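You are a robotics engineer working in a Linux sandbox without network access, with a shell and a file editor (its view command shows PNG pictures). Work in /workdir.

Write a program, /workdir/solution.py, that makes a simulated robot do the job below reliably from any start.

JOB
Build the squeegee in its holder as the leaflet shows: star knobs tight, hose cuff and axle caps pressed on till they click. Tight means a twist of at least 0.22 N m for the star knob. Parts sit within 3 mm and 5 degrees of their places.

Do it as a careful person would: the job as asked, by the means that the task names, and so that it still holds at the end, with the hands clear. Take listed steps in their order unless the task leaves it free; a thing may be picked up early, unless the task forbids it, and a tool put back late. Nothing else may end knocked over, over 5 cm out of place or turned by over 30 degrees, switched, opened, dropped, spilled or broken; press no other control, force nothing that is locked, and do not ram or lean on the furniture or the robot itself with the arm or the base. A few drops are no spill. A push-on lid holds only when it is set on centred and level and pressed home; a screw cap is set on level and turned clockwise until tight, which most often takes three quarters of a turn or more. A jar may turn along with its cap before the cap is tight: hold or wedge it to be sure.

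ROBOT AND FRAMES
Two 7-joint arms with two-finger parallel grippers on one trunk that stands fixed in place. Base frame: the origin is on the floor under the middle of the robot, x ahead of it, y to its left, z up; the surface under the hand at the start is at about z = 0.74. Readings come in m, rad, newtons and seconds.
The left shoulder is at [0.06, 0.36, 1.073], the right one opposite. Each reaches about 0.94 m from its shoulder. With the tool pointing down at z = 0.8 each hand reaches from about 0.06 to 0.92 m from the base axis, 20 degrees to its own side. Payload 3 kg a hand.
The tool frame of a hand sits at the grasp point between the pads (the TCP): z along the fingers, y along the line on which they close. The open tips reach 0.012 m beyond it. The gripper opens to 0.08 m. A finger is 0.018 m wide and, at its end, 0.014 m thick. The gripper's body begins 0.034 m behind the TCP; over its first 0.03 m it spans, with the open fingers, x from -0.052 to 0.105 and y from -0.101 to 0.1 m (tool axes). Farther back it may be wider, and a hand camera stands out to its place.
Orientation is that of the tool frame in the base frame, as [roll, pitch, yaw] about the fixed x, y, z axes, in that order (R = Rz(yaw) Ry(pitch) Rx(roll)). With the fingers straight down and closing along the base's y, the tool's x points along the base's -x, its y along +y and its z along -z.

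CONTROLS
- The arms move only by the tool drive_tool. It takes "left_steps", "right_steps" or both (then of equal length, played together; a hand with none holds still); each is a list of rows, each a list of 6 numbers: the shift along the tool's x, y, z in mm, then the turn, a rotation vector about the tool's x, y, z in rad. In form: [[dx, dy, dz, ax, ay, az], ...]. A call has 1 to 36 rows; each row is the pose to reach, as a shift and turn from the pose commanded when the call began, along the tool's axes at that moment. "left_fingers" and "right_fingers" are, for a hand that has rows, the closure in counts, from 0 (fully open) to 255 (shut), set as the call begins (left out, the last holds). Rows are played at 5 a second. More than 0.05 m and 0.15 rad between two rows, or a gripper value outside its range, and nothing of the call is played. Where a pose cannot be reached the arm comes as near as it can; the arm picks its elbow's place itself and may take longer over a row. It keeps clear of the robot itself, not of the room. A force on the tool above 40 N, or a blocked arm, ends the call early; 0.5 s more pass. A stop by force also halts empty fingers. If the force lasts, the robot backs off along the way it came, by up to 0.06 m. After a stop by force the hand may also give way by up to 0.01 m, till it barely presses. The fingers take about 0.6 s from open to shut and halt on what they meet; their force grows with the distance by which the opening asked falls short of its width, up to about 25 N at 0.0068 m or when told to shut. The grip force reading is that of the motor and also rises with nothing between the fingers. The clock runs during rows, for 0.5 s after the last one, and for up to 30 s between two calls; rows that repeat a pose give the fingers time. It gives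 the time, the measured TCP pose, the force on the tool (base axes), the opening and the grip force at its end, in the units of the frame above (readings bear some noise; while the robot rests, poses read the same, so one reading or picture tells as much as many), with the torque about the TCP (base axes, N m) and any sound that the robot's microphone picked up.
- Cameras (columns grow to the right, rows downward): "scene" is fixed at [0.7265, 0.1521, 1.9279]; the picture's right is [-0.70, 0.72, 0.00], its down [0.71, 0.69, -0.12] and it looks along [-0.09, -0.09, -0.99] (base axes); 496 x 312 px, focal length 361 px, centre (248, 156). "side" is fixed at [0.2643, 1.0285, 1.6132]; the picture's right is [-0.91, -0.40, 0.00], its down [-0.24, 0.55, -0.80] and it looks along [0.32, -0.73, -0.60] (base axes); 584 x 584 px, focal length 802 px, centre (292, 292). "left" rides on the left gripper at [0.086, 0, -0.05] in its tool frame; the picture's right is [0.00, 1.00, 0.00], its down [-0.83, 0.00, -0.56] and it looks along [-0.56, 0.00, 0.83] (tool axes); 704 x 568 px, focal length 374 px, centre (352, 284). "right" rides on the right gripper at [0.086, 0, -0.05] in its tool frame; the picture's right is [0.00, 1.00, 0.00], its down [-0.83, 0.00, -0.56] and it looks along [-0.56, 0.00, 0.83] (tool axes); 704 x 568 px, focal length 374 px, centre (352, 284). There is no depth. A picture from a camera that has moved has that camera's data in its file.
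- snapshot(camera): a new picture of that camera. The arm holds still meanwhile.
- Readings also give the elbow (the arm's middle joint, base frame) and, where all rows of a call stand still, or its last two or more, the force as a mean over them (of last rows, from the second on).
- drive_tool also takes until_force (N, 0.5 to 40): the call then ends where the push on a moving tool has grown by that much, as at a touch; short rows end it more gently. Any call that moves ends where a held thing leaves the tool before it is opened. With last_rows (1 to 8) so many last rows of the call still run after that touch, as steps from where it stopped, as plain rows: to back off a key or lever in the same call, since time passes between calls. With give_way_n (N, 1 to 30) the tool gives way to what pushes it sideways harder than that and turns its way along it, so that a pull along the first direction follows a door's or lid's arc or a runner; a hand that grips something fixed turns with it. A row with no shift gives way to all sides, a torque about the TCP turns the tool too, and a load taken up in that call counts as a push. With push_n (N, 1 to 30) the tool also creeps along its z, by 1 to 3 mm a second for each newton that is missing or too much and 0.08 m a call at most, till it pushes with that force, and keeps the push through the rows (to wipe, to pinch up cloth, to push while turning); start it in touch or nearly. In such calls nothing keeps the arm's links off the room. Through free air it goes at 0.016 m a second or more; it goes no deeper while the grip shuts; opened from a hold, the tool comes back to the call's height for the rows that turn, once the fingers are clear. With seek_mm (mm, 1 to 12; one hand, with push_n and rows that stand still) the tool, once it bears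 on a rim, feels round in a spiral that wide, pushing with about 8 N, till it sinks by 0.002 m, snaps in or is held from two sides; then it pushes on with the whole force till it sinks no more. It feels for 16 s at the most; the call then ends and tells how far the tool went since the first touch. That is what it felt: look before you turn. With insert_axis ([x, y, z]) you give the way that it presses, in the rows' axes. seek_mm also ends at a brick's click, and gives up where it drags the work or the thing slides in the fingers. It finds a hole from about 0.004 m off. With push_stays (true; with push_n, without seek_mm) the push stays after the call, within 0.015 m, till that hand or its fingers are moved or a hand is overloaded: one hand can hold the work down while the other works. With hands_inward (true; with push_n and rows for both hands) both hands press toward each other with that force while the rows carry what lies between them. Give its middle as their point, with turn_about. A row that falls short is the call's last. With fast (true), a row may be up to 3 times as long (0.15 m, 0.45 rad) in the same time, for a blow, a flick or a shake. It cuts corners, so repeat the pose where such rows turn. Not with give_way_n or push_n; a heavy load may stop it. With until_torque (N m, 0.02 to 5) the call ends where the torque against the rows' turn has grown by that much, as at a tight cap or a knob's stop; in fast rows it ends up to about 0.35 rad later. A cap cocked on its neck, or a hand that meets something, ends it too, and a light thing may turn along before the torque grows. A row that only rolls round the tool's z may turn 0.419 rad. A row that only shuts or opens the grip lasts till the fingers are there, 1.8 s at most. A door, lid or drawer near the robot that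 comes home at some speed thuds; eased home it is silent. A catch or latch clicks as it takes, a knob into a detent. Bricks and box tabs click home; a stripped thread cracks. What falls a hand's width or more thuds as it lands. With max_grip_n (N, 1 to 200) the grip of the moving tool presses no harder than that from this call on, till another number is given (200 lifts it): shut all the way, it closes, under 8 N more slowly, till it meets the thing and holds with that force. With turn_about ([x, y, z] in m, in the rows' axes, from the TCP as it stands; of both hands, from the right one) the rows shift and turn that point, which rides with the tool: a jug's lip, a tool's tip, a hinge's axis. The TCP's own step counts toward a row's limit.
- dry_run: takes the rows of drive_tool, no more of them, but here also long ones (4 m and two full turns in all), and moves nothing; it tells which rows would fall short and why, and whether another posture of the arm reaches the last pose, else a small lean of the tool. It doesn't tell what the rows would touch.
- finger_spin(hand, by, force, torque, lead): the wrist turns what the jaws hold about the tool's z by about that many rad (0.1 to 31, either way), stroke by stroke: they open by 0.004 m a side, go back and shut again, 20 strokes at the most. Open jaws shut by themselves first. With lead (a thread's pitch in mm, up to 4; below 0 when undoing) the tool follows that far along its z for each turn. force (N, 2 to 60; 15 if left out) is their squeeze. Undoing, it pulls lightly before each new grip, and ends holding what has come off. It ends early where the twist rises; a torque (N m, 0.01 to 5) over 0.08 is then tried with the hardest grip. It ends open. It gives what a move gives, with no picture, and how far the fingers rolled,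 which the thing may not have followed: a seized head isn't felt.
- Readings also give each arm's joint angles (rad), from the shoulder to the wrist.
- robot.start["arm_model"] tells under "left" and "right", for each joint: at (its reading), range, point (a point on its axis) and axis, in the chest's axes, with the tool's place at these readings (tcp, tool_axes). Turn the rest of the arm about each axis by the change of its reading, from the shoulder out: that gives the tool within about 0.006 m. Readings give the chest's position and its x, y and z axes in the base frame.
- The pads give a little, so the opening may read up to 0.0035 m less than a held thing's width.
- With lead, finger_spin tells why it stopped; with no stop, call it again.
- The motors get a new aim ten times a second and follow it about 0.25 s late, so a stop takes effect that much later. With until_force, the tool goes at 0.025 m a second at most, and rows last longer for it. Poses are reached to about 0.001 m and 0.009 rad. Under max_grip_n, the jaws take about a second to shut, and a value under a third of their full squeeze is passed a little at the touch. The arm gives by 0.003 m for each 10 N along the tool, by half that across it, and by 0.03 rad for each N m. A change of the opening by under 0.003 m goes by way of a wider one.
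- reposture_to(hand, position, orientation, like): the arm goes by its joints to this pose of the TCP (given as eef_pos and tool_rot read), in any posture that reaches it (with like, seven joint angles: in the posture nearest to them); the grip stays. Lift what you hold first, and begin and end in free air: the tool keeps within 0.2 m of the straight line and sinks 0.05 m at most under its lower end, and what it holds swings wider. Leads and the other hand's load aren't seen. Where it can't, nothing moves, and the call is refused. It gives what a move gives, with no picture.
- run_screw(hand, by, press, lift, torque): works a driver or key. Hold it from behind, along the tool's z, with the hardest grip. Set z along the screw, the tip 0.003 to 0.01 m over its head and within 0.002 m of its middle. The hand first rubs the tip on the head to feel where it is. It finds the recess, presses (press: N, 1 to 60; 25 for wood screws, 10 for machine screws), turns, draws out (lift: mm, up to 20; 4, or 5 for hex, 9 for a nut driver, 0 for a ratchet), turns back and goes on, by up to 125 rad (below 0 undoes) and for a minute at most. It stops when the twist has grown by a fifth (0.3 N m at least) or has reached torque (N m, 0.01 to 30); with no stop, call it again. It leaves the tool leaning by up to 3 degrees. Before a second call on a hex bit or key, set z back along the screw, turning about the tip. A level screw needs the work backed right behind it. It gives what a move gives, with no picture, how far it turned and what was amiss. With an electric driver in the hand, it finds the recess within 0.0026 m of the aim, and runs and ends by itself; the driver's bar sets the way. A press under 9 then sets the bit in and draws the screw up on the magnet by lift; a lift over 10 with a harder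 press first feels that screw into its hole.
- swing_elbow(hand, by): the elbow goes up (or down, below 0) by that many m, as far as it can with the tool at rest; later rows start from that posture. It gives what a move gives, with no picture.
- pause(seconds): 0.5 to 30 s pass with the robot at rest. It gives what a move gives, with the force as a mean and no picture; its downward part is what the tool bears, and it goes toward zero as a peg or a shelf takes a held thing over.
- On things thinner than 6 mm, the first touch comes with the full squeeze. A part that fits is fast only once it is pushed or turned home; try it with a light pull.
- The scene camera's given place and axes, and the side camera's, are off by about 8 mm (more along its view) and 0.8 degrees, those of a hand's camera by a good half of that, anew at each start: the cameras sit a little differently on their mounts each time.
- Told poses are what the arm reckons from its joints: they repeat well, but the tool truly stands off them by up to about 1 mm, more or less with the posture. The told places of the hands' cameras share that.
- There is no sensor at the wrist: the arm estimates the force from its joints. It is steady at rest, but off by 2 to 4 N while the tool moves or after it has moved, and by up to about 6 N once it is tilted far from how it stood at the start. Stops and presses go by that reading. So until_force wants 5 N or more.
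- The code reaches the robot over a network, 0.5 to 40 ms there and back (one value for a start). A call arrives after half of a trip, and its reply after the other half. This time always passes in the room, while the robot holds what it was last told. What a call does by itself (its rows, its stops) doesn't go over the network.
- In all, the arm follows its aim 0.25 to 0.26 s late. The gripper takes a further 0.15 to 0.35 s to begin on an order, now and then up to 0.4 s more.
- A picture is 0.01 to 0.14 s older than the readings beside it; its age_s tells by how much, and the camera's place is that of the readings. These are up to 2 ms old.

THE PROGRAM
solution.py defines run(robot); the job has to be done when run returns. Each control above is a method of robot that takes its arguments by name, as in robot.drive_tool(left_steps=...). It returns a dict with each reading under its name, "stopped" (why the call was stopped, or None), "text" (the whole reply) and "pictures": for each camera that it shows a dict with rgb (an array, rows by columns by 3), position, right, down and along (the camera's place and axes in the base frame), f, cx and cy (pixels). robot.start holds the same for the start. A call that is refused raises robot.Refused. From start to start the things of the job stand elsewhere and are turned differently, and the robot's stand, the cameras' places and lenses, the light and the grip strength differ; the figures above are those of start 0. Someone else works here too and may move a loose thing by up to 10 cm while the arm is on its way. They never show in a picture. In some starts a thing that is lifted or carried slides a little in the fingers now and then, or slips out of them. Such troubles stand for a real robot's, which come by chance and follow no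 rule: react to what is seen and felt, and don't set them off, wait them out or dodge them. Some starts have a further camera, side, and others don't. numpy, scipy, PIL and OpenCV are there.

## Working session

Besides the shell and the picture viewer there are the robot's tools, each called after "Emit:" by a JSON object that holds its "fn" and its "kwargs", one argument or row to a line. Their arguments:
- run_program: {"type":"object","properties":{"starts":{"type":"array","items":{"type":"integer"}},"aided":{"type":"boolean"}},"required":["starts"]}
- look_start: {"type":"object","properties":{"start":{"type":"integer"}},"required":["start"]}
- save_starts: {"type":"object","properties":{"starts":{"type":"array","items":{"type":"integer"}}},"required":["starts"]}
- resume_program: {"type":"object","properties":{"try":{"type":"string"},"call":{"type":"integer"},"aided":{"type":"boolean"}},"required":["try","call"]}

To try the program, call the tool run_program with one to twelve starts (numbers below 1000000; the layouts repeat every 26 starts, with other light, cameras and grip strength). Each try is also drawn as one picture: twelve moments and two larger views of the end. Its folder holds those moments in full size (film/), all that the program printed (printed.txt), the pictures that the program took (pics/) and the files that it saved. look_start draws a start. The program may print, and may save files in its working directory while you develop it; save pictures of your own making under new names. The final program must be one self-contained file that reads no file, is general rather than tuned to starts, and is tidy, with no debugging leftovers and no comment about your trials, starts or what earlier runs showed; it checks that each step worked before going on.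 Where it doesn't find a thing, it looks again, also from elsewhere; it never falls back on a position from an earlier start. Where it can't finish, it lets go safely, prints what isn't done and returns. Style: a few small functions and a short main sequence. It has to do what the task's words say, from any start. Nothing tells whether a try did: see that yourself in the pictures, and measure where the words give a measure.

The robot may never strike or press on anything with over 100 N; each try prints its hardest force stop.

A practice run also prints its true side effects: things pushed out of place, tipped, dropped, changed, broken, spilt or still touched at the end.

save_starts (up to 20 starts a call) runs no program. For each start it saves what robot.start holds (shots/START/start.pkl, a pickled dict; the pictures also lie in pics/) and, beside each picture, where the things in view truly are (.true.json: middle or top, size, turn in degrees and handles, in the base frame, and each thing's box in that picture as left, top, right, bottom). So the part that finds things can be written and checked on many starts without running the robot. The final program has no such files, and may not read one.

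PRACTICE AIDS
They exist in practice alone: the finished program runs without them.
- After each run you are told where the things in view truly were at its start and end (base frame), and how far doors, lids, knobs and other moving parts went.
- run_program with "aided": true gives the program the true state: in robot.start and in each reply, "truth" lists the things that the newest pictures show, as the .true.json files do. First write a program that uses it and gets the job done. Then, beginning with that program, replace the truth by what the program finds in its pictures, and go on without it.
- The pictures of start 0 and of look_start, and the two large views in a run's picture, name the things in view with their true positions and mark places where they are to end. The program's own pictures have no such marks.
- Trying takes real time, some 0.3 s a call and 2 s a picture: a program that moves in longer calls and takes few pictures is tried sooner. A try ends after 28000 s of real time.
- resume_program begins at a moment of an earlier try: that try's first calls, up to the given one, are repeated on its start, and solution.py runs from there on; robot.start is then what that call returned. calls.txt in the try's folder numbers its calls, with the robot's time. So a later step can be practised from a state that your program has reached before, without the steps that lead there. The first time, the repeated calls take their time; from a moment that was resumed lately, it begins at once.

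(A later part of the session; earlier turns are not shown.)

```bash
cd /workdir && cat src/45_plan.py src/48_check.py src/50_arcs.py
```

```text
# ---------------------------------------------------------------- choosing a grip

# Ways to get round a part: play of the fingers, length of a level slide in, cost.
WAYS_IN = [(0.016, 0, 0), (0.008, 0, 0.3), (0.005, 0, 0.9), (0.014, 0.04, 1.0), (0.008, 0.04, 1.3), (0.005, 0.04, 1.9)]
DROPS = {KNOB: [0], SEAL: [0.037], CUFF: [0], CAP: [0]}     # how high over its seat a part may be let go


class Relief:
    """The height of a set of convex pieces over the whole bench, on a grid of 1 mm."""

    CORNER, SIZE = np.array([0.35, -0.85]), np.array([800, 1700])

    def __init__(self, pieces):
        self.tops = {0: np.full(self.SIZE, TABLE, np.float32)}
        for corners in sorted(pieces, key=lambda corners: corners[:, 2].max()):
            cv2.fillConvexPoly(self.tops[0], cv2.convexHull(np.column_stack(self.cells(corners)[::-1])),
                               corners[:, 2].max())

    def cells(self, points):
        return tuple(np.clip((points[:, :2] - self.CORNER) * 1000 + 0.5, 0, self.SIZE - 1).astype(np.int32).T)

    def rise(self, points, margin):
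        """How far the points have to rise to be over all that is within the margin, in mm."""
        if margin not in self.tops:
            shape = cv2.MORPH_ELLIPSE if margin < 7 else cv2.MORPH_RECT
            self.tops[margin] = cv2.dilate(self.tops[0], cv2.getStructuringElement(shape, (2 * margin + 1,) * 2))
        return np.max(self.tops[margin][self.cells(points)] - points[:, 2], initial=-1)

    def crowding(self, points):
        """What it costs to bring the points down this near to things."""
        costs = ((5, 0), (3, 0.3), (2, 0.8), (1, 1.6))
        return next((cost for margin, cost in costs if self.rise(points, margin) < -0.001), np.inf)

    def by_room(self, moves, points):
        """The moves that give the points ample room on the bench, and then the others by their room."""
        room = cv2.distanceTransform(np.uint8(self.tops[0] < TABLE + 0.001), cv2.DIST_L2, 5)
        return sorted(moves, key=lambda move: -min(room[self.cells(apply(move, points))].min(), 55))


def obstacles(job, hand, but=None, below=np.inf):
    """The relief of all that stands on the bench; what begins above a height is left out."""
    placed = job.structure(hand) + [(part.kind.pieces, part.pose) for part in job.loose if part is not but]
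    pieces = [apply(pose, piece) for pieces, pose in placed for piece in pieces]
    return Relief([piece for piece in pieces if piece[:, 2].min() < below] + job.leaflet)


@cache
def hand_points(opening):
    """Points on the lower part of a hand, in the tool frame."""
    a = opening * 500
    slabs = [(-9, 9, a, a + 13.5, z) for z in (12, 8, 4, 0, -3, -6)]
    slabs += [(-10, 10, a + 8, a + min(8.5 - 0.84 * z, 27), z) for z in (-10, -14, -18, -22, -26, -30)]
    slabs += [(-x, x, 0, 101, z) for x, z in ((16, -34), (17.5, -39), (19, -44), (20.5, -50), (21, -58), (22, -68))]
    slabs += [(-23, 23, 0, 40, -58), (-28, 28, 0, 40, -68), (-52, -30, 0, 16, -44), (30, 72, 0, 8, -60), (72, 105, 0, 20, -47)]
    return np.array([(x, side * y, z) for x0, x1, y0, y1, z in slabs for side in (-1, 1)
                     for x in np.linspace(x0, x1, 6) for y in np.linspace(y0, y1, int((y1 - y0) / 4) + 2)]) / 1000


@cache
def yaws(count):
    return np.array([turn(z=yaw) for yaw in (np.arange(count) / count - 0.25) * 2 * np.pi])


def hold_at(lean, point, height):
    """A hold is the tool's pose in a part's frame; this one has a point of the tool on the part's axis."""
    return tool((0, 0, height), 0, lean) @ shift(*-np.array(point))


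def firm_holds(kind):
    """Holds with the middle of the pads, each with its cost."""
    return [(hold_at(lean, (0, y, 0.003), kind.grip_height + 0.009 * (np.cos(lean) + np.sin(lean))), lean)
            for lean in np.arange(0.1, 0.91, 0.1) for y in {kind.wall, -kind.wall}]


def tip_holds(kind):
    """Holds on a part's very top with the tips of the pads. They do to get it out of a tight place."""
    holds = [(hold_at(lean, (x, y, 0.011), kind.grip_top - 0.0035), 2.2 + 60 * abs(x))
             for x in (0, -0.004, -0.0075) for lean in np.arange(0.12, 0.93, 0.04) for y in {kind.wall, -kind.wall}]
    return [(hold, cost) for hold, cost in holds if apply(hold, (-0.009, 0, 0.012))[2] > 0.0018]


def fallen_holds(kind):
    """Holds on the widest band of a part, from all sides but those where it would meet the palm."""
    heights = np.unique(np.clip(kind.widest.mean() + np.array([-0.003, 0, 0.003]), *kind.widest))
    holds = [(hold_at(lean, (0, 0, depth), height), 100 * depth)
             for depth, height, lean in product((0.003, 0.007, 0.0095), heights, np.arange(-3.1, 3.2, 0.1))]
    return [(hold, cost) for hold, cost in holds if apply(inv(hold), np.vstack(kind.pieces))[:, 2].min() > -0.03]


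def backed(pose, by):
    """A leaning tool pose, drawn back level."""
    return shift(*-by * pose[:2, 2] / np.linalg.norm(pose[:2, 2])) @ pose


@dataclass
class Stance:
    """A way to have the fingers round a part."""
    cost: float = np.inf
    pose: np.ndarray = None
    opening: float = 0.0
    slide: float = 0.0      # the level way in, to a part under the body's edge
    drop: float = 0.0
    stroke: float = 0.0     # how far a knob is turned with one grip


@dataclass
class Plan:
    cost: float = np.inf
    hand: Hand = None
    hold: np.ndarray = None
    pick: Stance = None
    put: Stance = None


class Planner:
    """Chooses how one hand picks a loose part up and sets it down, on the body or on the bench."""

    def __init__(self, job, hand, part, seat):
        self.hand, self.part, self.seat, self.tried = hand, part, seat, job.tried
        self.relief, self.floor = obstacles(job, hand, part), obstacles(job, hand, part, below=TABLE + 0.02)
        self.places = free_places(job, part, self.relief) if seat is None else [hand.body @ seat]
        self.spare = 0.0025 if seat is None else 0.006
        self.width = 2 * part.kind.radius if part.fallen else part.kind.grip_width
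        self.crown = ring(part.kind.radius - 0.003, part.corners[:, 2].max()) + np.r_[part.middle[:2, 3], 0]

    def holds(self):
        return firm_holds(self.part.kind) + (tip_holds(self.part.kind) if self.seat is None else [])

    def round_about(self, place, hold, count):
        """The hold at so many turns round a part, the cheapest with the camera on the far side."""
        poses = [pose for pose in place @ yaws(count) @ hold if abs(pose[2, 1]) < 0.07 and pose[2, 2] < -0.55]
        costs = [0.3 * (1 - np.cos(heading(pose) - self.hand.bearing(place[:3, 3]))) for pose in poses]
        return sorted(zip(poses, costs), key=lambda way: way[1])

    def way_in(self, pose, opening, slide):
        """What it costs to bring the hand to a pose, and to take the part out the same way."""
        points = np.vstack([apply(pose, hand_points(opening)), self.crown])
        back = (backed(pose, slide) - pose)[:3, 3]
        cost = self.relief.crowding(points + back)
        if slide and cost < np.inf:
            points = np.vstack([points + share * back for share in np.arange(0, 1, 0.15)])
            low = points[:, 2] < TABLE + PLATE - PLATE_THICKNESS - 0.002
            cost = max(cost, self.floor.crowding(points[low]), self.relief.crowding(points[~low]))
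        return cost

    def grips(self, hold):
        return self.round_about(self.part.pose, hold, 10 if self.part.kind is KNOB and self.seat is not None else 48)

    def pick(self, hold, budget):
        best, ways = Stance(budget), WAYS_IN[:3] if self.part.kind.wall else WAYS_IN
        for (play, slide, extra), (pose, cost) in product(ways, self.grips(hold)):
            opening = self.width + play + 0.006 * self.part.fallen
            cost += extra + sum(abs(pose - other).max() < 0.15 for other in self.tried)
            if cost < best.cost and self.hand.reaches(pose, at_height(pose, TRAVEL), spare=self.spare):
                cost += self.way_in(pose, opening, slide)
                if cost < best.cost:
                    best = Stance(cost, pose, opening, slide)
        return best

    def put(self, hold, budget):
        kind, best, seated = self.part.kind, Stance(budget), self.seat is not None
        drops = DROPS.get(kind, [0, 0.004, 0.008, 0.012]) if seated else [0]
        strokes = [LOBE, LOBE / 2] if seated and kind is KNOB else [0]
        for place, drop, stroke in product(self.places, drops, strokes):
            for pose, cost in self.round_about(raised(place, drop), hold, 96 if stroke else 24):
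                cost += 60 * (drop - drops[0]) + (stroke < strokes[0])
                if cost > best.cost - 0.01:
                    break
                poses = [place @ turn(z=-angle) @ inv(place) @ pose for angle in np.arange(0, stroke + 0.1, LOBE / 4)]
                if self.hand.reaches(*poses, at_height(pose, TRAVEL)):
                    points = hand_points(kind.grip_width + 0.006)
                    cost += self.relief.crowding(np.vstack([apply(pose, points) for pose in poses]))
                    if cost < best.cost:
                        best = Stance(cost, poses[0], drop=drop, stroke=stroke)
        return best


class Righter(Planner):
    """Plans to set a fallen part down as nearly upright as one grip allows."""

    def holds(self):
        return fallen_holds(self.part.kind) if self.seat is None else []

    def grips(self, hold):
        """The fingers may also come askew, and turn the part into line as they shut."""
        middle = shift(*self.part.middle[:3, 3])
        return [(pose, cost + 5 * abs(skew)) for skew in ((0,) if self.part.tilt > 3 else (0, 0.45, -0.45))
                for pose, cost in self.round_about(middle @ turn(z=skew) @ inv(middle) @ self.part.pose, hold, 48)]

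    def put(self, hold, budget):
        best, points = Stance(budget), hand_points(round(self.width + 0.008, 3))
        corners = apply(inv(hold), np.vstack(self.part.kind.pieces))
        for lean in np.arange(-0.5, 0.91, 0.1):
            leaning = tool((0, 0, 0), 0, lean)
            foot = apply(leaning, corners)[:, 2].min()
            drop = max(foot - apply(leaning, points)[:, 2].min() + 0.003, 0)
            least = 5 * Part(self.part.kind, leaning @ inv(hold)).tilt + 100 * drop
            for place, yaw in product(self.places, (np.pi, 0)) if least < best.cost else ():
                pose = raised(place, drop - foot) @ turn(z=self.hand.bearing(place[:3, 3]) + yaw) @ leaning
                if self.hand.reaches(pose, at_height(pose, TRAVEL)):
                    cost = least + self.relief.crowding(apply(pose, np.vstack([points, corners + [0, 0, -0.003]])))
                    if cost < best.cost:
                        best = Stance(cost, pose)
        return best


def plan_carry(job, hands, part, seat=None):
    """The cheapest way to carry a part to a seat or, with none given, to a free place on the bench."""
    best = Plan()
    for hand in hands:
        if np.linalg.norm(part.pose[:2, 3] - hand.shoulder[:2]) > 0.92:
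            continue
        planner = (Righter if part.fallen else Planner)(job, hand, part, seat)
        for hold, cost in planner.holds():
            if cost < best.cost and (pick := planner.pick(hold, best.cost - cost)).pose is not None:
                put = planner.put(hold, best.cost - cost - pick.cost)
                if put.pose is not None:
                    best = Plan(cost + pick.cost + put.cost, hand, hold, pick, put)
    return best


def plan_rake(job, hand, part):
    """The first and last pose in which shut fingers draw a part toward the robot."""
    before, after, points = obstacles(job, hand), obstacles(job, hand, part), hand_points(0.0)
    ways = [(np.inf, None)]
    for lean, aside, length in product((-0.1, -0.2, -0.3, -0.4), (0, 0.004, -0.004, 0.007, -0.007), (0.06, 0.04)):
        behind = shift(*part.middle[:2, 3] + [part.kind.radius + 0.008, aside], TABLE)
        poses = [shift(-x) @ behind @ hold_at(lean, (0.009, 0, 0.012), 0.0025) for x in np.linspace(0, length, 7)]
        if hand.reaches(poses[0], at_height(poses[0], TRAVEL)):
            cost = max(before.crowding(apply(poses[0], points)), *(after.crowding(apply(pose, points)) for pose in poses))
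            ways.append((cost + 50 * abs(aside) - 10 * length, poses[::6]))
    cost, poses = min(ways, key=lambda way: way[0])
    if cost == np.inf:
        raise Setback(f"the hands can't get at a {part.kind.name}")
    return poses


def free_places(job, part, relief):
    """The emptiest places where both hands reach or, while the long parts lie there, to the side."""
    x, y = job.hands[0].body[:2, 3]
    if len(job.built) < len(ARCS):
        ys = y + np.sign(part.pose[1, 3] - y) * np.arange(0.33, 0.52, 0.03)
        places = [shift(x - back, y, TABLE) for back in (0.12, 0.09, 0.15, 0.06, 0.18) for y in ys]
    else:
        places = [shift(x - back, y, TABLE) for back in (0.15, 0.13, 0.17) for y in (0, 0.03, -0.03, 0.06, -0.06, 0.1, -0.1)]
    return relief.by_room(places, np.zeros((1, 3)))[:4]


# ---------------------------------------------------------------- checking

def in_fingers(hand, view, kind, held, spread, most=0.045):
    """Measures how a part sits in the fingers; one that has slid or turned too far is not used as it is."""
    expected = hand.pose @ held
    pose, support = fit(view, HUB if kind is WHEEL else kind, expected, spread, hand.pose, (8, 4, 2) if kind in ROUND else (24, 16, 8, 4, 2))
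    view.hide(kind.pieces, pose)
    sunk = abs(pose[2, 3] - expected[2, 3]) if kind in ROUND else 0
    if kind in ROUND:       # its height is known better than the picture tells
        seen, due = (apply(p, [0, 0, kind.height / 2]) for p in (pose, expected))
        pose = shift(*(view.ground(view.project(seen), due[2]) - seen)) @ pose
    slip = untwist(inv(hand.pose) @ pose @ inv(held))
    if support < 0.45 or sunk > 0.0055 or np.linalg.norm(slip[:3]) > 0.0035 or np.linalg.norm(slip[3:]) > most:
        raise Setback(f"the {kind.name} has slid in the fingers")
    return inv(hand.pose) @ pose


def on_body(view, hand, kind, seat, spread):
    """Measures a part at its seat, leaving out the post that stands up through it."""
    for y, radius, top in POSTS:
        rim = seat[2, 3] + kind.height
        if kind in ROUND and kind not in (KNOB, CAP) and abs(y - seat[1, 3]) < 0.01 and rim < top:
            view.hide([np.vstack([ring(radius, rim), ring(radius, top + 0.008 * (y == 0))])], hand.body @ on_arc(y), 2)
    return measure(view, SHOWING.get(kind, kind), hand.body @ seat, spread, alone=False)


def is_seated(hand, kind, seat):
    spread = (0.001, 0.001, 0.005, 0.02, 0.02, 0.2) if kind in ROUND else (0.001, 0.002, 0.02, 0.1, 0.02, 0.004)
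    part = on_body(hand.look(), hand, kind, seat, spread)
    off = untwist(inv(hand.body @ seat) @ part.pose)
    slack = 0.006 if kind is GRID else 0.0035
    return part.score > 0.25 and off[2] < slack and abs(off[3]) < (0.08 if kind in ROUND else 0.03)


def leave_seated(hand, kind, seat, play):
    """Lets go and looks; a part that is not home is taken up again."""
    pose, source = hand.aim, hand.source
    hand.let_go(play)
    if not is_seated(hand, kind, seat):
        hand.feel(pose)
        hand.take(kind)
        hand.source = source
        raise Setback(f"the {kind.name} did not go home")


# ---------------------------------------------------------------- carrying and setting down

def carry(job, hand, kind, held, *goals):
    """Carries a part by way of the goals, no higher than the things on the way ask for."""
    relief = obstacles(job, hand)
    points = np.vstack([hand_points(round(hand.width, 3)), apply(held, np.vstack(kind.pieces))])
    poses = [hand.aim, *hand.path([at_height(goal, hand.aim[2, 3]) for goal in goals], 0.022)]
    needs = [relief.rise(apply(pose, points), 25) + 0.009 for pose in poses[1:]]
    rises = np.maximum.accumulate(np.maximum(needs + [goals[-1][2, 3] - hand.aim[2, 3]], 0.032))
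    hand.go(*map(raised, poses, rises), goals[-1], pace=0.03)


def lower(hand, kind, goal, slack):
    """Lowers the held part to within the slack of its goal, feeling for the hole where it bears."""
    def there():
        return hand.pose[2, 3] < goal[2, 3] + slack or hand.clicked

    for _ in range(3):
        hand.feel(at_height(hand.aim, goal[2, 3]), pace=0.002)
        if there() or not hand.seek():
            break
    if not there():
        raise Setback(f"the {kind.name} did not go on")


# ---------------------------------------------------------------- the strips and the cover

OVER_NECK = NECK_TOP + 0.012


def arc_grip(hand, y, z, depth, lean=0.0, roll=0.0):
    """The tool's pose in an arc's frame, closing across it with the camera toward its end."""
    y *= hand.side
    return (on_arc(y, z) @ turn(z=-np.arcsin(y / ARC)) @ turn(y=-roll)
            @ tool((0, 0, 0), -hand.side * np.pi / 2, lean) @ shift(z=-depth))


def pick_arc(job, hand, part, grip, opening, squeeze=None):
    """Looks at a long part from close by and grips it. Returns how it is held."""
    hand.travel(within_reach(hand, part.pose @ arc_grip(hand, 0.098, part.kind.height + 0.07, 0)), width=0.08)
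    view = job.look_at_bench(hand)
    job.loose.remove(part)
    part = measure(view, part.kind, match_ends(view, part.kind, measure(view, part.kind, part.pose).pose))
    if part.score < 0.35:
        raise Setback(f"the {part.kind.name} is not where it was")
    hand.go(raised(part.pose @ grip, 0.07), raised(part.pose @ grip, 0.025), width=opening)
    if hand.feel(part.pose @ grip):
        raise Setback(f"the fingers struck the {part.kind.name}")
    hand.take(part.kind, squeeze)
    return inv(hand.pose) @ part.pose


def drag_strip(job, hand, strip, wanted):
    """Drags a strip to where the wanted grip is free and in reach, by whatever spot the fingers fit round."""
    relief = obstacles(job, hand, strip)
    grips = [arc_grip(hand, y, 0.0445, 0.008) for y in sorted(np.linspace(-0.174, 0.174, 31), key=abs)]
    grip = min(grips, key=lambda grip: relief.crowding(apply(strip.pose @ grip, hand_points(0.018))))
    back = np.clip(hand.body[0, 3] - 0.232 - strip.pose[0, 3], -0.04, 0)
    moves = [shift(x, y) for x in np.arange(back, 0.061, 0.01) for y in (0, 0.03, -0.03)]
    moves = [move for move in moves if hand.reaches(move @ strip.pose @ wanted)] or moves
    move = relief.by_room(moves, apply(strip.pose, np.vstack(STRIP)))[0]
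    pick_arc(job, hand, strip, grip, 0.018)
    hand.go(move @ raised(hand.aim, 0.001), pace=0.01)
    hand.let_go()


def fit_strip(job, kind, seat):
    """Lowers a strip into its slot, one end first. A far slot needs a slanting grip."""
    hand = job.beside_body()
    grip, opening, short, squeeze = arc_grip(hand, 0.098, 0.0445, 0.008), 0.022, 0.001, None
    if not hand.reaches(hand.body @ seat @ grip):
        grip, opening, short, squeeze = arc_grip(hand, 0.098, 0.0445, 0.0092, roll=0.7), 0.028, 0.016, 12
    strip = find_arc(job, hand, kind)
    crowded = obstacles(job, hand, strip).crowding(apply(strip.pose @ grip, hand_points(opening))) == np.inf
    if crowded or not hand.reaches(strip.pose @ grip):
        drag_strip(job, hand, strip, grip)
        strip = find_arc(job, hand, kind)
    held = pick_arc(job, hand, strip, grip, opening, squeeze)
    nose_down = turn(x=-0.03 * hand.side)
    over = raised(hand.body @ seat @ nose_down @ inv(held), 0.068)
    hand.travel(over, height=over[2, 3] + 0.04 * (seat[0, 3] > 0), pace=0.025)
    view = hand.look()
    held = in_fingers(hand, view, kind, held, (0.005, 0.0004, 0.003, 0.04, 0.05, 0.008), most=0.2)
    body, support = fit(view, BODY, hand.body, (0.001, 0.001, 0.0003, 0, 0, 0.004), reaches=(4, 2))
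    goal = (body if support > 0.35 else hand.body) @ seat
    hand.trim(raised(goal @ nose_down @ inv(held), 0.048))
    goal = goal @ inv(held)
    hand.feel(raised(hand.aim, -0.018), raised(goal, 0.02), raised(goal, short), pace=0.003)
    if hand.pose[2, 3] > goal[2, 3] + 0.028:
        raise Setback(f"the {kind.name} did not enter its slot")
    leave_seated(hand, kind, seat, 0.008)


def draw_cover(hand, cover):
    """Draws the cover clear of the body with one finger in its middle hole."""
    pose = tool(cover.pose[:3, 3] + [0, 0, 0.0045], 0, -0.2, hand.side * 0.12) @ shift(0, hand.side * 0.0468, -0.012)
    hand.travel(raised(pose, 0.02), width=0.08)
    if not hand.feel(pose):
        hand.feel(shift(hand.body[0, 3] - 0.155 - cover.pose[0, 3]) @ pose, force=20, pace=0.005)
    hand.go(raised(hand.aim, 0.03), settle=0)


def fit_cover(job, kind, seat):
    """Lowers the cover over the neck. Over a far body it is held tilted and slides the last bit."""
    hand = job.beside_body()
    cover = find_arc(job, hand, kind)
    if cover.pose[0, 3] > hand.body[0, 3] - 0.138:
        draw_cover(hand, cover)
        cover = find_arc(job, hand, kind)
    if cover.pose[0, 3] > hand.body[0, 3] - 0.138:
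        raise Setback("the cover lies too near the body")
    grips = [arc_grip(hand, 0, 0.0015 + 0.009 * (np.cos(lean) - np.sin(lean)), 0.003, lean)
             for lean in (0, -0.12, -0.24, -0.35)]
    ways = [(raised(hand.body @ seat, 0 if tilt < 0.07 else 0.025) @ turn(y=-tilt), grip)
            for tilt in np.arange(0, 0.6, 0.02) for grip in grips]
    goal, grip = next((way for way in ways if hand.reaches(way[0] @ way[1])), ways[-1])
    held = pick_arc(job, hand, cover, grip, 0.075)
    carry(job, hand, kind, held, at_height(goal, TABLE + PLATE + OVER_NECK) @ inv(held))
    held = in_fingers(hand, hand.look(), kind, held, (0.0005, 0.0004, 0.001, 0.03, 0.1, 0.008))
    hand.trim(at_height(goal, TABLE + PLATE + NECK_TOP + 0.006) @ inv(held))
    lower(hand, kind, goal @ inv(held), 0.004)
    leave_seated(hand, kind, seat, 0.015)
```

```bash
cd /workdir && cat src/60_round.py src/70_body.py src/80_run.py
```

```text
# ---------------------------------------------------------------- the round parts

def approach(job, plan, part, back, height):
    """Brings the hand at least this high over its stance at a part, and clear of all that is near."""
    hand, stance = plan.hand, plan.pick
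    pose = backed(stance.pose, stance.slide + back)
    rise = obstacles(job, hand, part).rise(apply(pose, hand_points(stance.opening)), 6)
    pose = raised(pose, max(rise + 0.006, height))
    if abs(at_height(hand.aim, pose[2, 3]) - pose).max() > 0.012:
        hand.travel(pose, width=stance.opening)
    hand.trim(pose, width=stance.opening)


def find_again(job, part, looks):
    """Measures a loose part and its neighbours afresh, with one look after another till it shows."""
    part.score = 0
    for look in looks:
        look()
        for other in job.loose:
            if other is not part and other.kind is part.kind and distance(other.middle, part.middle) < part.kind.radius:
                return other
    job.loose = [other for other in job.loose if other is not part]
    raise Setback(f"a {part.kind.name} is not where it was")


def look_closely(job, plan, part, back):
    approach(job, plan, part, back, 0.045)
    job.notice(job.look_at_bench(plan.hand), ROUND)


def grasp(hand, kind, stance):
    """Brings the fingers round a part, grips it and takes it out from under the body's edge."""
    entry = backed(stance.pose, stance.slide)
    try:
        for goal in (entry, stance.pose) if stance.slide else (entry,):
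            if hand.feel(goal) and distance(hand.pose, goal) > 0.003:
                raise Setback(f"the fingers struck something by the {kind.name}")
        hand.take(kind)
        hand.source = entry
        return hand.pose
    except Setback:
        hand.grip(stance.opening)
        raise
    finally:
        if stance.slide:
            hand.feel(raised(hand.aim, 0.001), raised(at_height(entry, hand.aim[2, 3]), 0.001), force=15)


def pick_round(job, part, plan, seat=None):
    """Picks a round part up. Returns the hand, how it holds the part, and its stance at the part's place."""
    kind, job.missed = part.kind, part.middle[:2, 3]
    if plan.cost == np.inf:
        raise Setback(f"the hands can't get at a {kind.name}")
    hand = job.use(plan.hand)
    part = find_again(job, part, [partial(look_closely, job, plan, part, back) for back in (0, 0.04, 0.08)])
    plan = plan_carry(job, [hand], part, seat)
    if plan.cost == np.inf:
        raise Setback(f"the fingers don't fit round a {kind.name}")
    tips = apply(plan.pick.pose, hand_points(plan.pick.opening))[:, 2].min()
    approach(job, plan, part, 0, part.corners[:, 2].max() + 0.004 - tips)
    job.tried.append(plan.pick.pose)
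    held = inv(grasp(hand, kind, plan.pick)) @ part.pose
    held[1, 3] = inv(plan.hold)[1, 3]
    job.loose.remove(part)
    return hand, held, plan.put


def set_out(job, part, plan):
    """Moves a part to a free place on the bench; one that has fallen over is stood up on the way."""
    hand, held, stance = pick_round(job, part, plan)
    carry(job, hand, part.kind, held, raised(stance.pose, 0.008))
    hand.feel(raised(stance.pose, 0.0005), pace=0.002)
    part = Part(part.kind, hand.pose @ held)
    hand.let_go()
    if part.tilt > 0.05:
        scan(job, hand, *part.middle[:2, 3], 0.22)
    else:
        job.loose.append(replace(part, pose=at_height(part.pose, TABLE)))


def rake(job, part):
    """Draws a part out of a place where the fingers don't fit round it."""
    hand, job.missed = job.hands[int(part.pose[1, 3] < 0)], part.middle[:2, 3]
    part = find_again(job, part, [partial(scan, job, hand, *job.missed, 0.22)])
    start, end = plan_rake(job, hand, part)
    hand.travel(raised(start, part.kind.height + 0.02), width=0)
    hand.trim(raised(start, part.kind.height + 0.004))
    if hand.feel(start):
        raise Setback(f"the fingers struck something by the {part.kind.name}")
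    hand.feel(end, force=10, pace=0.005)
    job.loose.remove(part)
    scan(job, hand, *hand.pose[:2, 3], 0.22)


def make_room(job, part):
    """Sets a part out or, where the hands can't get at it, its nearest neighbour."""
    for other in sorted(job.loose, key=lambda other: distance(other.middle, part.middle)):
        if other.kind in ROUND and distance(other.middle, part.middle) < 0.09:
            plan = plan_carry(job, job.hands, other)
            if plan.cost < np.inf:
                return set_out(job, other, plan)
    rake(job, part)


def choose(job, kind, seat):
    """The leftmost part of a kind, with a plan to bring it. One that is awkward to bring is first set out."""
    for _ in range(6):
        part = max(find_round(job, [kind]), key=lambda part: part.pose[1, 3])
        plan = plan_carry(job, job.hands, part, seat)
        if plan.cost < AWKWARD or plan.cost < plan_carry(job, job.hands, part).cost + 0.5:
            break
        make_room(job, part)
    return part, plan


def post_place(job, hand, view, kind, seat):
    """Where a seat is, corrected by the part that is already on its post."""
    for part in job.built:
        if part.kind is GUIDES.get(kind) and abs(part.pose[1, 3] - seat[1, 3]) < 0.01:
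            seen = on_body(view, hand, part.kind, part.pose, (0.002, 0.002, 0.0005, 0, 0, 0))
            if seen.score > 0.4:
                return at_height(seen.pose, (hand.body @ seat)[2, 3])
    return hand.body @ seat


def bring(job, kind, seat):
    """Fetches a part and holds it just over its post. Returns the hand, the grip and the stance."""
    hand, held, stance = pick_round(job, *choose(job, kind, seat), seat)
    rise = obstacles(job, hand).rise((hand.body @ seat)[None, :3, 3], 2)
    over = raised(stance.pose, max(rise + 0.012, OVER_NECK - seat[2, 3]) - stance.drop)
    fronts = [shift(-by) @ over for by in (0.09, 0.07)]
    fronts = [pose for pose in fronts if hand.reaches(pose, at_height(pose, hand.aim[2, 3] + 0.03))]
    carry(job, hand, kind, held, *fronts[:1], backed(over, kind.radius * (kind in GUIDES)))
    view = hand.look()
    held = in_fingers(hand, view, kind, held, (0.002, 0.0006, 0.002, 0.005, 0.02, 0.02))
    place = raised(post_place(job, hand, view, kind, seat), stance.drop)
    stance.pose = shift(*(place[:3, 3] - (stance.pose @ held)[:3, 3])) @ stance.pose
    hand.trim(raised(stance.pose, rise + 0.003 - stance.drop))
    return hand, held, stance


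def fit_loose(job, kind, seat):
    """Sets on a part that only has to rest on its seat."""
    hand, _, stance = bring(job, kind, seat)
    lower(hand, kind, stance.pose, 0.0025)
    leave_seated(hand, kind, seat, 0.006)


def fit_seal(job, kind, seat):
    """The seal is held by its wall, so it is let go over the neck, and pressed home if it hangs."""
    hand, held, stance = bring(job, kind, seat)
    hand.feel(stance.pose, pace=0.002)
    hand.let_go()
    astride = raised(stance.pose @ shift(y=held[1, 3]), 0.005 - stance.drop)
    for _ in range(2):
        if is_seated(hand, kind, seat):
            return
        hand.go(raised(astride, 0.045), width=0.035)
        with suppress(Setback):
            lower(hand, kind, astride, 0.004)
        hand.go(at_height(hand.aim, astride[2, 3] + 0.06), width=0.05)
    if not is_seated(hand, kind, seat):
        raise Setback("the seal did not go home")


def fit_snap(job, kind, seat):
    """Sets a part on and presses, harder each time, till it clicks."""
    hand, _, stance = bring(job, kind, seat)
    lower(hand, kind, stance.pose, 0.007)
    for force in (12, 20, 28):
        hand.feel(raised(hand.aim, -0.03), force=force, pace=0.0015)
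        if hand.clicked:
            return hand.let_go()
    raise Setback(f"the {kind.name} did not click")


def lobes_seen(hand, place):
    """The turn of the knob between the open fingers, times five; nan if it doesn't show."""
    knob = measure(hand.look(), KNOB, place, (0.001, 0.001, 0.003, 0, 0, 0.3), alone=False)
    return 5 * heading(knob.pose) if knob.score > 0.2 else np.nan


def screw_down(hand, place, stroke):
    """Turns the held knob stroke by stroke till it is seen to stand while the pads slip. Returns whether so."""
    start, done, stalls, lobes = raised(hand.aim, -0.001), 0, 0, np.nan

    def swung(angles):
        return [place @ turn(z=-angle) @ inv(place) @ raised(start, -LEAD * min(done + angle, THREAD))
                for angle in angles]

    while stalls < 5 and done < 2 * THREAD:
        angle = stroke if done < THREAD else min(stroke, 0.75 * LOBE)
        hand.play(swung([0, 0, *np.linspace(0, angle, round(8 * angle) + 1)]), 0, max_grip_n=KNOB_GRIP)
        done += angle
        hand.play([hand.aim] * 2 + swung(np.linspace(angle, 0, 4)[1:]), 0.045, fast=True)
        if done >= THREAD:
            before, lobes = lobes, lobes_seen(hand, place)
            stalls += abs(wrapped(lobes - before)) < 0.7
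    return stalls == 5


def fit_knob(job, kind, seat):
    hand, held, stance = bring(job, kind, seat)
    hand.feel(raised(stance.pose, 0.003), pace=0.002)
    if not screw_down(hand, shift(*(hand.pose @ held)[:2, 3], (hand.body @ seat)[2, 3]), stance.stroke):
        hand.grip(0)
        raise Setback("a star knob did not tighten")
    leave_seated(hand, kind, seat, 0.01)


# ---------------------------------------------------------------- parts that the body hems in

def alone(job, body, steps=()):
    """The job as it would be with the body in this pose, these steps done and nothing else on the bench."""
    then = copy(job)
    then.body, then.loose, then.built = body, [], [Part(kind, seat) for _, kind, seat in steps]
    return then


def is_hemmed_in(job, part):
    """Whether there will be no firm hold on a part once the steps before its own are done."""
    last = max(index for index, (_, kind, _) in enumerate(STEPS) if kind is part.kind)
    planners = [Planner(alone(job, np.eye(4), STEPS[:last]), hand, part, STEPS[last][2]) for hand in job.hands]
    return all(planner.pick(hold, AWKWARD - cost).pose is None
               for planner in planners for hold, cost in firm_holds(part.kind))


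def hemmed_in(job, side):
    """The parts that the body hems in on its left or its right half."""
    return [part for part in job.loose if part.kind in ROUND and not part.fallen
            and side * (part.pose - job.hands[0].body)[1, 3] > 0 and is_hemmed_in(job, part)]


def is_home(body):
    return np.linalg.norm(body[:3, 3]) < 0.004 and np.linalg.norm(untwist(body)[3:]) < 0.03


def sight_body(job, hand):
    """Looks where the body now is."""
    hand.travel(overlook(hand, (hand.body @ job.body)[:3, 3], -hand.side * np.pi, 0.4, 0.26), width=0.08)
    view = hand.look()
    pose, support = max((find_body(view, TABLE + z, 0.03) for z in (PLATE, PLATE_THICKNESS + COVER.height, 0.038)),
                        key=lambda result: result[1])
    if support < 0.4:
        raise Setback("the body was not seen clearly")
    job.body = inv(hand.body) @ pose


def neck_grip(job, hand, goal):
    """A grip on the neck that closes across the body as far as reach allows, so that the body can't nod."""
    start, relief = hand.body @ job.body, obstacles(job, hand)
    ways = product(np.arange(0, 2 * np.pi, np.pi / 18), np.arange(-0.4, 0.61, 0.1))
    for yaw, lean in sorted(ways, key=lambda way: abs(np.cos(way[0])) + 0.5 * abs(way[1])):
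        grip = turn(z=yaw) @ hold_at(lean, (0, 0, 0.003), 0.02)
        poses = [raised(place @ grip, by) for place in (start, goal) for by in (0, 0.06)]
        if hand.reaches(*poses) and relief.crowding(apply(start @ grip, hand_points(0.044))) < 1:
            return grip
    raise Setback("the hands can't get at the body")


def body_in_fingers(hand, held):
    """Measures how the body sits in the fingers. It may have turned about its neck."""
    view, pose = hand.look(), hand.pose @ held
    fits = [fit(view, BODY, pose @ turn(z=yaw), (0.001, 0.001, 0.002, 0.05, 0.02, 0.02)) for yaw in np.arange(-0.3, 0.31, 0.03)]
    pose, support = max(fits, key=lambda result: result[1])
    if support < 0.35:
        raise Setback("the body has slid in the fingers")
    return inv(hand.pose) @ pose


def move_body(job, hand, goal):
    """Carries the bare body off its pins or onto them."""
    start, grip = hand.body @ job.body, neck_grip(job, hand, goal)
    hand.travel(raised(start @ grip, 0.04), width=0.044)
    start, _ = fit(hand.look(), BODY, start, (0.002, 0.002, 0.002, 0.005, 0.005, 0.01))
    hand.trim(raised(start @ grip, 0.03))
    if hand.feel(start @ grip):
        raise Setback("the fingers struck the body")
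    hand.take(BODY)
    held = inv(hand.pose) @ start
    for place in (start, goal):
        hand.go(at_height(place, OVER_PINS) @ inv(held), pace=0.008)
        hand.source = place @ inv(held)
        held = body_in_fingers(hand, held)
    hand.trim(at_height(goal, OVER_PINS - 0.008) @ inv(held))
    lower(hand, BODY, goal @ inv(held), 0.005)
    hand.let_go()
    job.body = inv(hand.body) @ goal
    sight_body(job, hand)


def clear_away(job, find, *details):
    """Sets parts out till no more are found."""
    for _ in range(8):
        parts = find(job, *details)
        if not parts:
            return
        make_room(job, parts[0])
    raise Setback("a part could not be cleared away")


def underneath(job, footprint):
    return [part for part in job.loose if part.kind in ROUND and footprint.rise(part.corners, 6) > 0.01]


def lay_body_aside(job, side):
    """Lays the body on the cover, a little to one side, once the small parts there are out of its way."""
    cover = next((part for part in job.loose if part.kind is COVER), None) or find_arc(job, job.beside_body(), COVER)
    goal = raised(slid(cover.pose, cover.pose[1, 3] - job.hands[0].body[1, 3] - side * 0.04), COVER.height + PLATE_THICKNESS)
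    clear_away(job, underneath, Relief([apply(goal, piece) for piece in BODY.pieces]))
    move_body(job, job.beside_body(), goal)


def clear_body(job):
    """Sets out the parts that lie under or behind the body, while it is bare and can be lifted off."""
    for side in (1, -1):
        if any(plan_carry(alone(job, job.body), job.hands, part).cost > AWKWARD for part in hemmed_in(job, side)):
            lay_body_aside(job, -side)
        clear_away(job, hemmed_in, side)


def seat_body(job):
    """Sees that the body is in its holder, and puts it back if it has been lifted off."""
    hand = job.beside_body()
    sight_body(job, hand)
    if not is_home(job.body):
        move_body(job, hand, hand.body)
    if not is_home(job.body):
        raise Setback("the body did not go home")
    job.body = np.eye(4)


# ---------------------------------------------------------------- the job

STEPS = [(fit_strip, PLAIN, shift(-SLOT_OFFSET, 0, -0.04)),
         (fit_strip, NOTCHED, shift(SLOT_OFFSET, 0, -0.04)),
         (fit_cover, COVER, shift(z=0.009)),
         *((fit_loose, WASHER, on_arc(y, 0.018)) for y in STUDS),
         *((fit_knob, KNOB, on_arc(y, 0.026)) for y in STUDS),
         (fit_loose, GRID, shift(z=0.038)),
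         (fit_seal, SEAL, shift(z=0.018)),
         (fit_snap, CUFF, shift(z=0.0267)),
         *((fit_loose, BUSH, on_arc(y, 0.0)) for y in AXLES),
         *((fit_loose, WHEEL, on_arc(y, 0.0025)) for y in AXLES),
         *((fit_snap, CAP, on_arc(y, 0.021)) for y in AXLES)]


def put_back(hand):
    """Sets what the hand still holds down where it came from, and lifts the hand clear."""
    if hand.source is not None and hand.width > 0.003:
        hand.feel(raised(hand.aim, 0.01), force=30)
        if not hand.feel(at_height(hand.aim, max(hand.aim[2, 3], TRAVEL - 0.03)), force=15):
            with suppress(Setback):
                hand.travel(raised(hand.source, 0.02), height=TRAVEL - 0.03, pace=0.03)
            hand.feel(at_height(hand.aim, hand.source[2, 3] + 0.0005), pace=0.003)
    hand.let_go()


def recover(job):
    """Frees the hands and looks again where the part in work was last seen."""
    for hand in job.hands:
        if hand.source is not None and hand.width < 0.003:
            job.missed = hand.pose[:2, 3]
        if hand.source is not None or hand.aim[2, 3] < TRAVEL:
            with suppress(Setback):
                put_back(hand)
    if job.missed is not None:
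        scan(job, job.hands[int(job.missed[1] < 0)], *job.missed, 0.28)


def attempt(job, step, *details, tries=8):
    """Does one step, beginning it afresh after a setback. Returns whether it worked."""
    job.tried = []
    for _ in range(tries):
        job.missed = None
        try:
            step(job, *details)
            return True
        except Setback as setback:
            print(f"Setback: {setback}.")
        with suppress(Setback):
            recover(job)
    return False


def build(job):
    for step, kind, seat in STEPS[len(job.built):]:
        if not attempt(job, step, kind, seat):
            return
        job.built.append(Part(kind, seat))


def run(robot):
    job = Job(robot)
    if attempt(job, survey):
        attempt(job, clear_body)
        if attempt(job, seat_body):
            build(job)
    for hand in job.hands:
        with suppress(Setback):
            hand.park()
    left = [kind.name for _, kind, _ in STEPS[len(job.built):]]
    print("Not done: " + ", ".join(left) if left else "The squeegee is built.")
```

```bash
cd /workdir && cat dev/debug.py dev/x2.py; cat tools/ed.py; ls tools
```

```text
# ======== dev hooks
import pickle, time, traceback, os, builtins
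np.set_printoptions(precision=4, suppress=True, linewidth=200)
Kind.__repr__ = lambda s: s.name
LOG = []; EVENTS = []; VERBOSE = [False]; HANDS = {}
def note(*a):
    t = HANDS['left'].readings['t'] if HANDS else 0
    line = f"[{t:.0f} c{CALLS[0]} v{len(LOG)-1} {time.time() - T0:.0f}] " + ' '.join(str(x) for x in a); EVENTS.append(line)
    with open('trace.txt', 'a') as f: f.write(line + '\n')
CALLS = [0]; T0 = time.time()
def mm(p): return np.round(untwist(p) * 1000, 1).tolist()
_init = Hand.__init__
def _i(self, robot, name, readings):
    _init(self, robot, name, readings); HANDS[name] = self
Hand.__init__ = _i
def _look(self):
    CALLS[0] += 1
    pic = self.robot.snapshot(camera=self.name)["pictures"][self.name]
    v = View(pic, self); v.index = len(LOG)
    import inspect
    LOG.append(dict({k: x for k, x in pic.items() if k != 'rgb'}, jpg=cv2.imencode('.png', pic['rgb'])[1] if SAVE_PICS else None, cam=self.name, tcp=self.pose, width=self.width, gain=self.gain, mount=self.mount, body=self.body, fits=[], tag=inspect.stack()[1].function, t=self.readings['t']))
    return v
SAVE_PICS = False
Hand.look = _look
_fit = fit
def fit(view, kind, pose, *a, **k):
    r = _fit(view, kind, pose, *a, **k)
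    if hasattr(view, 'index'):
        LOG[view.index]['fits'].append(('body' if kind is BODY else kind.name, pose, r[0], r[1]))
        if kind is BODY and k.get('reaches') != (6, 4, 3, 2): note('  fit body', 'sup %.2f' % r[1], 'at', np.round(r[0][:3, 3], 4).tolist(), 'moved', mm(inv(pose) @ r[0]))
    return r
_play = Hand.play
def _p(self, poses, width=None, **o):
    CALLS[0] += 1
    import inspect
    try: e = _play(self, poses, width, **dict(o))
    except Setback as x: note('REFUSED', x); raise
    r = self.readings
    extra = ' | '.join(l for l in r['text'].split('\n') if not l.startswith(('t:', 'left_', 'right_', 'chest', 'left j', 'right j')))
    who = '>'.join(f.function for f in inspect.stack()[1:3][::-1])
    o = {k: v for k, v in o.items() if k != 'insert_axis'}
    note(self.name[0], who, len(poses), 'w>%.4f' % width if width is not None else '', o or '', 'p', self.read('eef_pos').tolist(), 'miss', np.round(np.r_[self.pose[:3, 3] - poses[-1][:3, 3], untwist(self.pose @ inv(poses[-1]))[3:]] * 1000, 1).tolist(), 'F', self.read('ft_force').tolist(), 'T', self.read('ft_torque').tolist(), 'w', self.width, float(self.read('grip_force')), extra)
    return e
Hand.play = _p
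_park = Hand.park
def _pk(self):
    orig = self.robot.reposture_to
    class R:
        def __getattr__(s, n): return getattr(robot, n)
        def reposture_to(s, **k): CALLS[0] += 1; note('REPOSTURE', self.name, self.read('joint angles')); return orig(**k)
    robot = self.robot; self.robot = R()
    try: _park(self)
    finally: self.robot = robot
Hand.park = _pk
_measure = measure
def measure(view, kind, *a, **k):
    n = len(LOG[view.index]['fits']) if hasattr(view, 'index') else 0
    p = _measure(view, kind, *a, **k)
    if hasattr(view, 'index'):
        LOG[view.index]['fits'][n:] = [(kind.name, a[0], p.pose, p.score)]
    return p
def dump():
    pickle.dump(LOG, open('log.pkl', 'wb'))
_run = run
def print(*a, **k):
    note('PRINT', *a)
    if not str(a[0]).startswith('Setback'): builtins.print(str(a[0])[:60], *a[1:], **k)
def run(robot):
    t0 = time.time()
    try: _run(robot)
    except Exception: 
        note(traceback.format_exc()); builtins.print(traceback.format_exc()[-400:])
    dump(); print('real s', round(time.time() - t0), 'cpu', round(time.process_time()))
ALL_KINDS = {k.name: k for k in (PLAIN, NOTCHED, COVER) + ROUND}
def mark(job, name):
    """saves the state so that a resumed try can go on from here"""
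    st = dict(hands=[{k: v for k, v in h.__dict__.items() if k not in ('robot', 'readings')} for h in job.hands],
              loose=[(p.kind.name, p.pose, p.score) for p in job.loose], built=[(p.kind.name, p.pose, p.score) for p in job.built],
              leaflet=job.leaflet, body=job.body, readings={k: v for k, v in job.hands[0].readings.items() if k not in ('pictures', 'truth')}, calls=CALLS[0])
    pickle.dump(st, open(f'state_{CALLS[0]}.pkl', 'wb')); note('MARK', name, CALLS[0]); dump()
def restore(robot, path):
    import base64; st = pickle.loads(base64.b64decode(path)); job = Job.__new__(Job); job.hands = []
    for d in st['hands']:
        h = Hand.__new__(Hand); h.__dict__.update(d); h.robot = robot; h.readings = st['readings']; h.readings.update({k: v for k, v in robot.start.items() if k in h.readings}); h.aim = h.pose if distance(h.aim, h.pose) > 0.0015 else h.aim; job.hands.append(h); HANDS[h.name] = h
    job.missed = None; job.tried = []; job.body = st.get('body', np.eye(4)); job.leaflet = st.get('leaflet', [])
    for h in job.hands: h.__dict__.setdefault('source', None); h.__dict__.setdefault('clicked', False)
    job.loose, job.built = ([Part(ALL_KINDS[n], p, s) for n, p, s in st[k]] for k in ('loose', 'built')); CALLS[0] = st['calls']
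    return job
def truth_near(hand, place, r=0.03):
    CALLS[0] += 1
    t = hand.robot.snapshot(camera=hand.name).get('truth') or []
    if isinstance(t, dict): t = t.get('things', t)
    try: return [(x['name'], x['centre'], x.get('yaw'), x.get('tilt'), x.get('foot_top_z')) for x in t if 'centre' in x and np.hypot(x['centre'][0] - place[0, 3], x['centre'][1] - place[1, 3]) < r]
    except Exception: return str(t)[:400]
START = os.getcwd().split('start')[-1]
_attempt = attempt
SKIP = []; TRUST = []; GO_ON = False
def attempt(job, step, *a, **k):
    name = a[0].name if a else step.__name__
    if a and a[0] in SKIP: return True
    note('STEP', len(job.built), name)
    if step is not survey: mark(job, f'before {len(job.built)} {name}')
    r = _attempt(job, step, *a, **(dict(tries=4) if GO_ON else k))
    if a and not r and GO_ON: note('GAVE UP', name); r = True
    if step is survey: pickle.dump(([h.body for h in job.hands], [(p.kind.name, p.pose, p.score) for p in job.loose], job.leaflet), open('layout.pkl', 'wb'))
    if step is survey: note('LOOSE', len(job.loose), [(p.kind.name.split()[-1], *np.round(p.pose[:2, 3] * 1000).astype(int).tolist(), round(float(p.score), 2)) for p in job.loose])
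    return r
_in_fingers = in_fingers
def in_fingers(hand, view, kind, held, *a, **k):
    try: return _in_fingers(hand, view, kind, held, *a, **k)
    finally:
        for _, _, p, sc in [f for f in LOG[view.index]['fits'] if f[0] in (kind.name, 'body')][-1:]: note('HELD', kind.name, round(float(sc), 2), mm(inv(hand.pose) @ p @ inv(held)))
_on_body = on_body
def on_body(view, hand, kind, seat, spread):
    p = _on_body(view, hand, kind, seat, spread); note('ONBODY', LOG[view.index]['tag'], kind.name, round(float(p.score), 2), mm(inv(hand.body @ seat) @ p.pose)); return p
_is_seated = is_seated
def is_seated(hand, kind, seat):
    r = _is_seated(hand, kind, seat)
    if not r: note('NOT SEATED', kind.name)
    return r or kind in TRUST
_plan_carry = plan_carry
def plan_carry(job, hands, part, seat=None):
    r = _plan_carry(job, hands, part, seat)
    note('PLAN', part.kind.name, 'out' if seat is None else '', np.round(part.pose[:2, 3], 4), round(r.cost, 2), *([r.hand.name, 'lean %.2f' % np.arccos(-r.hold[2, 2]), 'put %.1f' % r.put.cost, r.put.drop, round(r.put.stroke, 2)] if r.hand else [])); return r
_sight = sight_body
def sight_body(job, hand):
    _sight(job, hand); note('SIGHT', mm(job.body))
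_grasp = grasp
def grasp(hand, kind, stance):
    note('GRASP', kind.name, 'cost %.2f' % stance.cost, 'play %.0f' % ((stance.opening - kind.grip_width) * 1000), 'slide', stance.slide); return _grasp(hand, kind, stance)
def topple(job):
    todo = [p.pose[:2, 3] for k in (CUFF, KNOB, GRID, BUSH, CAP) for p in job.loose if p.kind is k]
    for xy in todo:
        try:
            part = min(job.loose, key=lambda p: np.linalg.norm(p.pose[:2, 3] - xy))
            if np.linalg.norm(part.pose[:2, 3] - xy) > .01 or part.fallen: continue
            hand, held, stance = pick_round(job, part, plan_carry(job, job.hands, part))
            up = raised(hand.aim, 0.035)
            up = next(p for p in [up @ turn(y=-a) for a in (1.0, 0.9, 0.8, 0.7, 0.6, 0.5, 0.4, 0.3)] + [up @ turn(y=0.6), up] if hand.reaches(p) and apply(p, hand_points(0.04))[:, 2].min() > TABLE + .012)
            hand.go(raised(hand.aim, 0.05), up)
            hand.grip(hand.width + 0.012); hand.source = None
            hand.go(raised(hand.aim, 0.03), settle=6, width=0.08)
            note('DROPPED', part.kind.name, xy); scan(job, hand, *xy, 0.28)
        except Setback as s:
            print('Setback', s)
            with suppress(Setback): recover(job)
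def stand(job):
    for _ in range(14):
        fallen = [p for p in find_round(job, ROUND) if p.fallen]
        note('FALLEN', [(p.kind.name.split()[-1], round(float(p.tilt), 1), *np.round(p.middle[:2, 3] * 1000).astype(int).tolist(), round(float(p.score), 2)) for p in fallen], len(job.loose))
        if not fallen: return
        make_room(job, fallen[0])
_build = build
def build(job):
    if int(START) not in (5, 10, 15): return _build(job)
    rest = STEPS[3:]; STEPS[3:] = []; _build(job); STEPS.extend(rest)
    topple(job); attempt(job, stand); SKIP.extend([KNOB, WASHER, WHEEL][:1]); _build(job)
_screw_down = screw_down
def screw_down(hand, axis, stroke):
    r = _screw_down(hand, axis, stroke)
    if int(START) in (84, 54, 59) and not globals().get('DONE'):
        globals()['DONE'] = True
        def tell(tag): note('TORQUE', tag, 'yaw %.3f' % untwist(hand.pose @ inv(base))[5], 'T', hand.read('ft_torque').tolist(), 'F', hand.read('ft_force').tolist())
        base = hand.aim
        hand.play([hand.aim] * 4); tell('after')
        hand.play([hand.aim] * 5, 0.045); tell('open'); t0 = hand.read('ft_torque')[2]
        hand.play([axis @ turn(z=0.3) @ inv(axis) @ base] * 1 if False else hand.path([axis @ turn(z=0.3) @ inv(axis) @ base], 0.02) + [axis @ turn(z=0.3) @ inv(axis) @ base] * 3); tell('back')
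        hand.play([hand.aim] * 6, 0); tell('shut')
        for a in np.arange(0.27, -0.5, -0.03):
            hand.play([axis @ turn(z=a) @ inv(axis) @ base] * 3); tell('%.2f' % a)
            if abs(hand.read('ft_torque')[2] - t0) > 0.9: break
        hand.play([hand.aim] * 5, 0.045); tell('open'); hand.play([hand.aim] * 5, 0)
    return r
def edit(f,*pairs):
    p='/workdir/src/'+f if not f.startswith('/') else f; s=open(p).read()
    for a,b in pairs:
        if isinstance(a,tuple): i=s.index(a[0]); a=s[i:s.index(a[1],i) if a[1] else None]
        assert a in s,(f,a); s=s.replace(a,b)
    open(p,'w').write(s)
ba.py
d1.py
drops.py
ed.py
edge.py
explore.py
geo.py
ik.py
losses.py
m.py
map.py
meas.py
notice.py
off.py
pics.py
plans.py
sb.py
scores.py
sheet.py
surv.py
top.py
tr.sh
```

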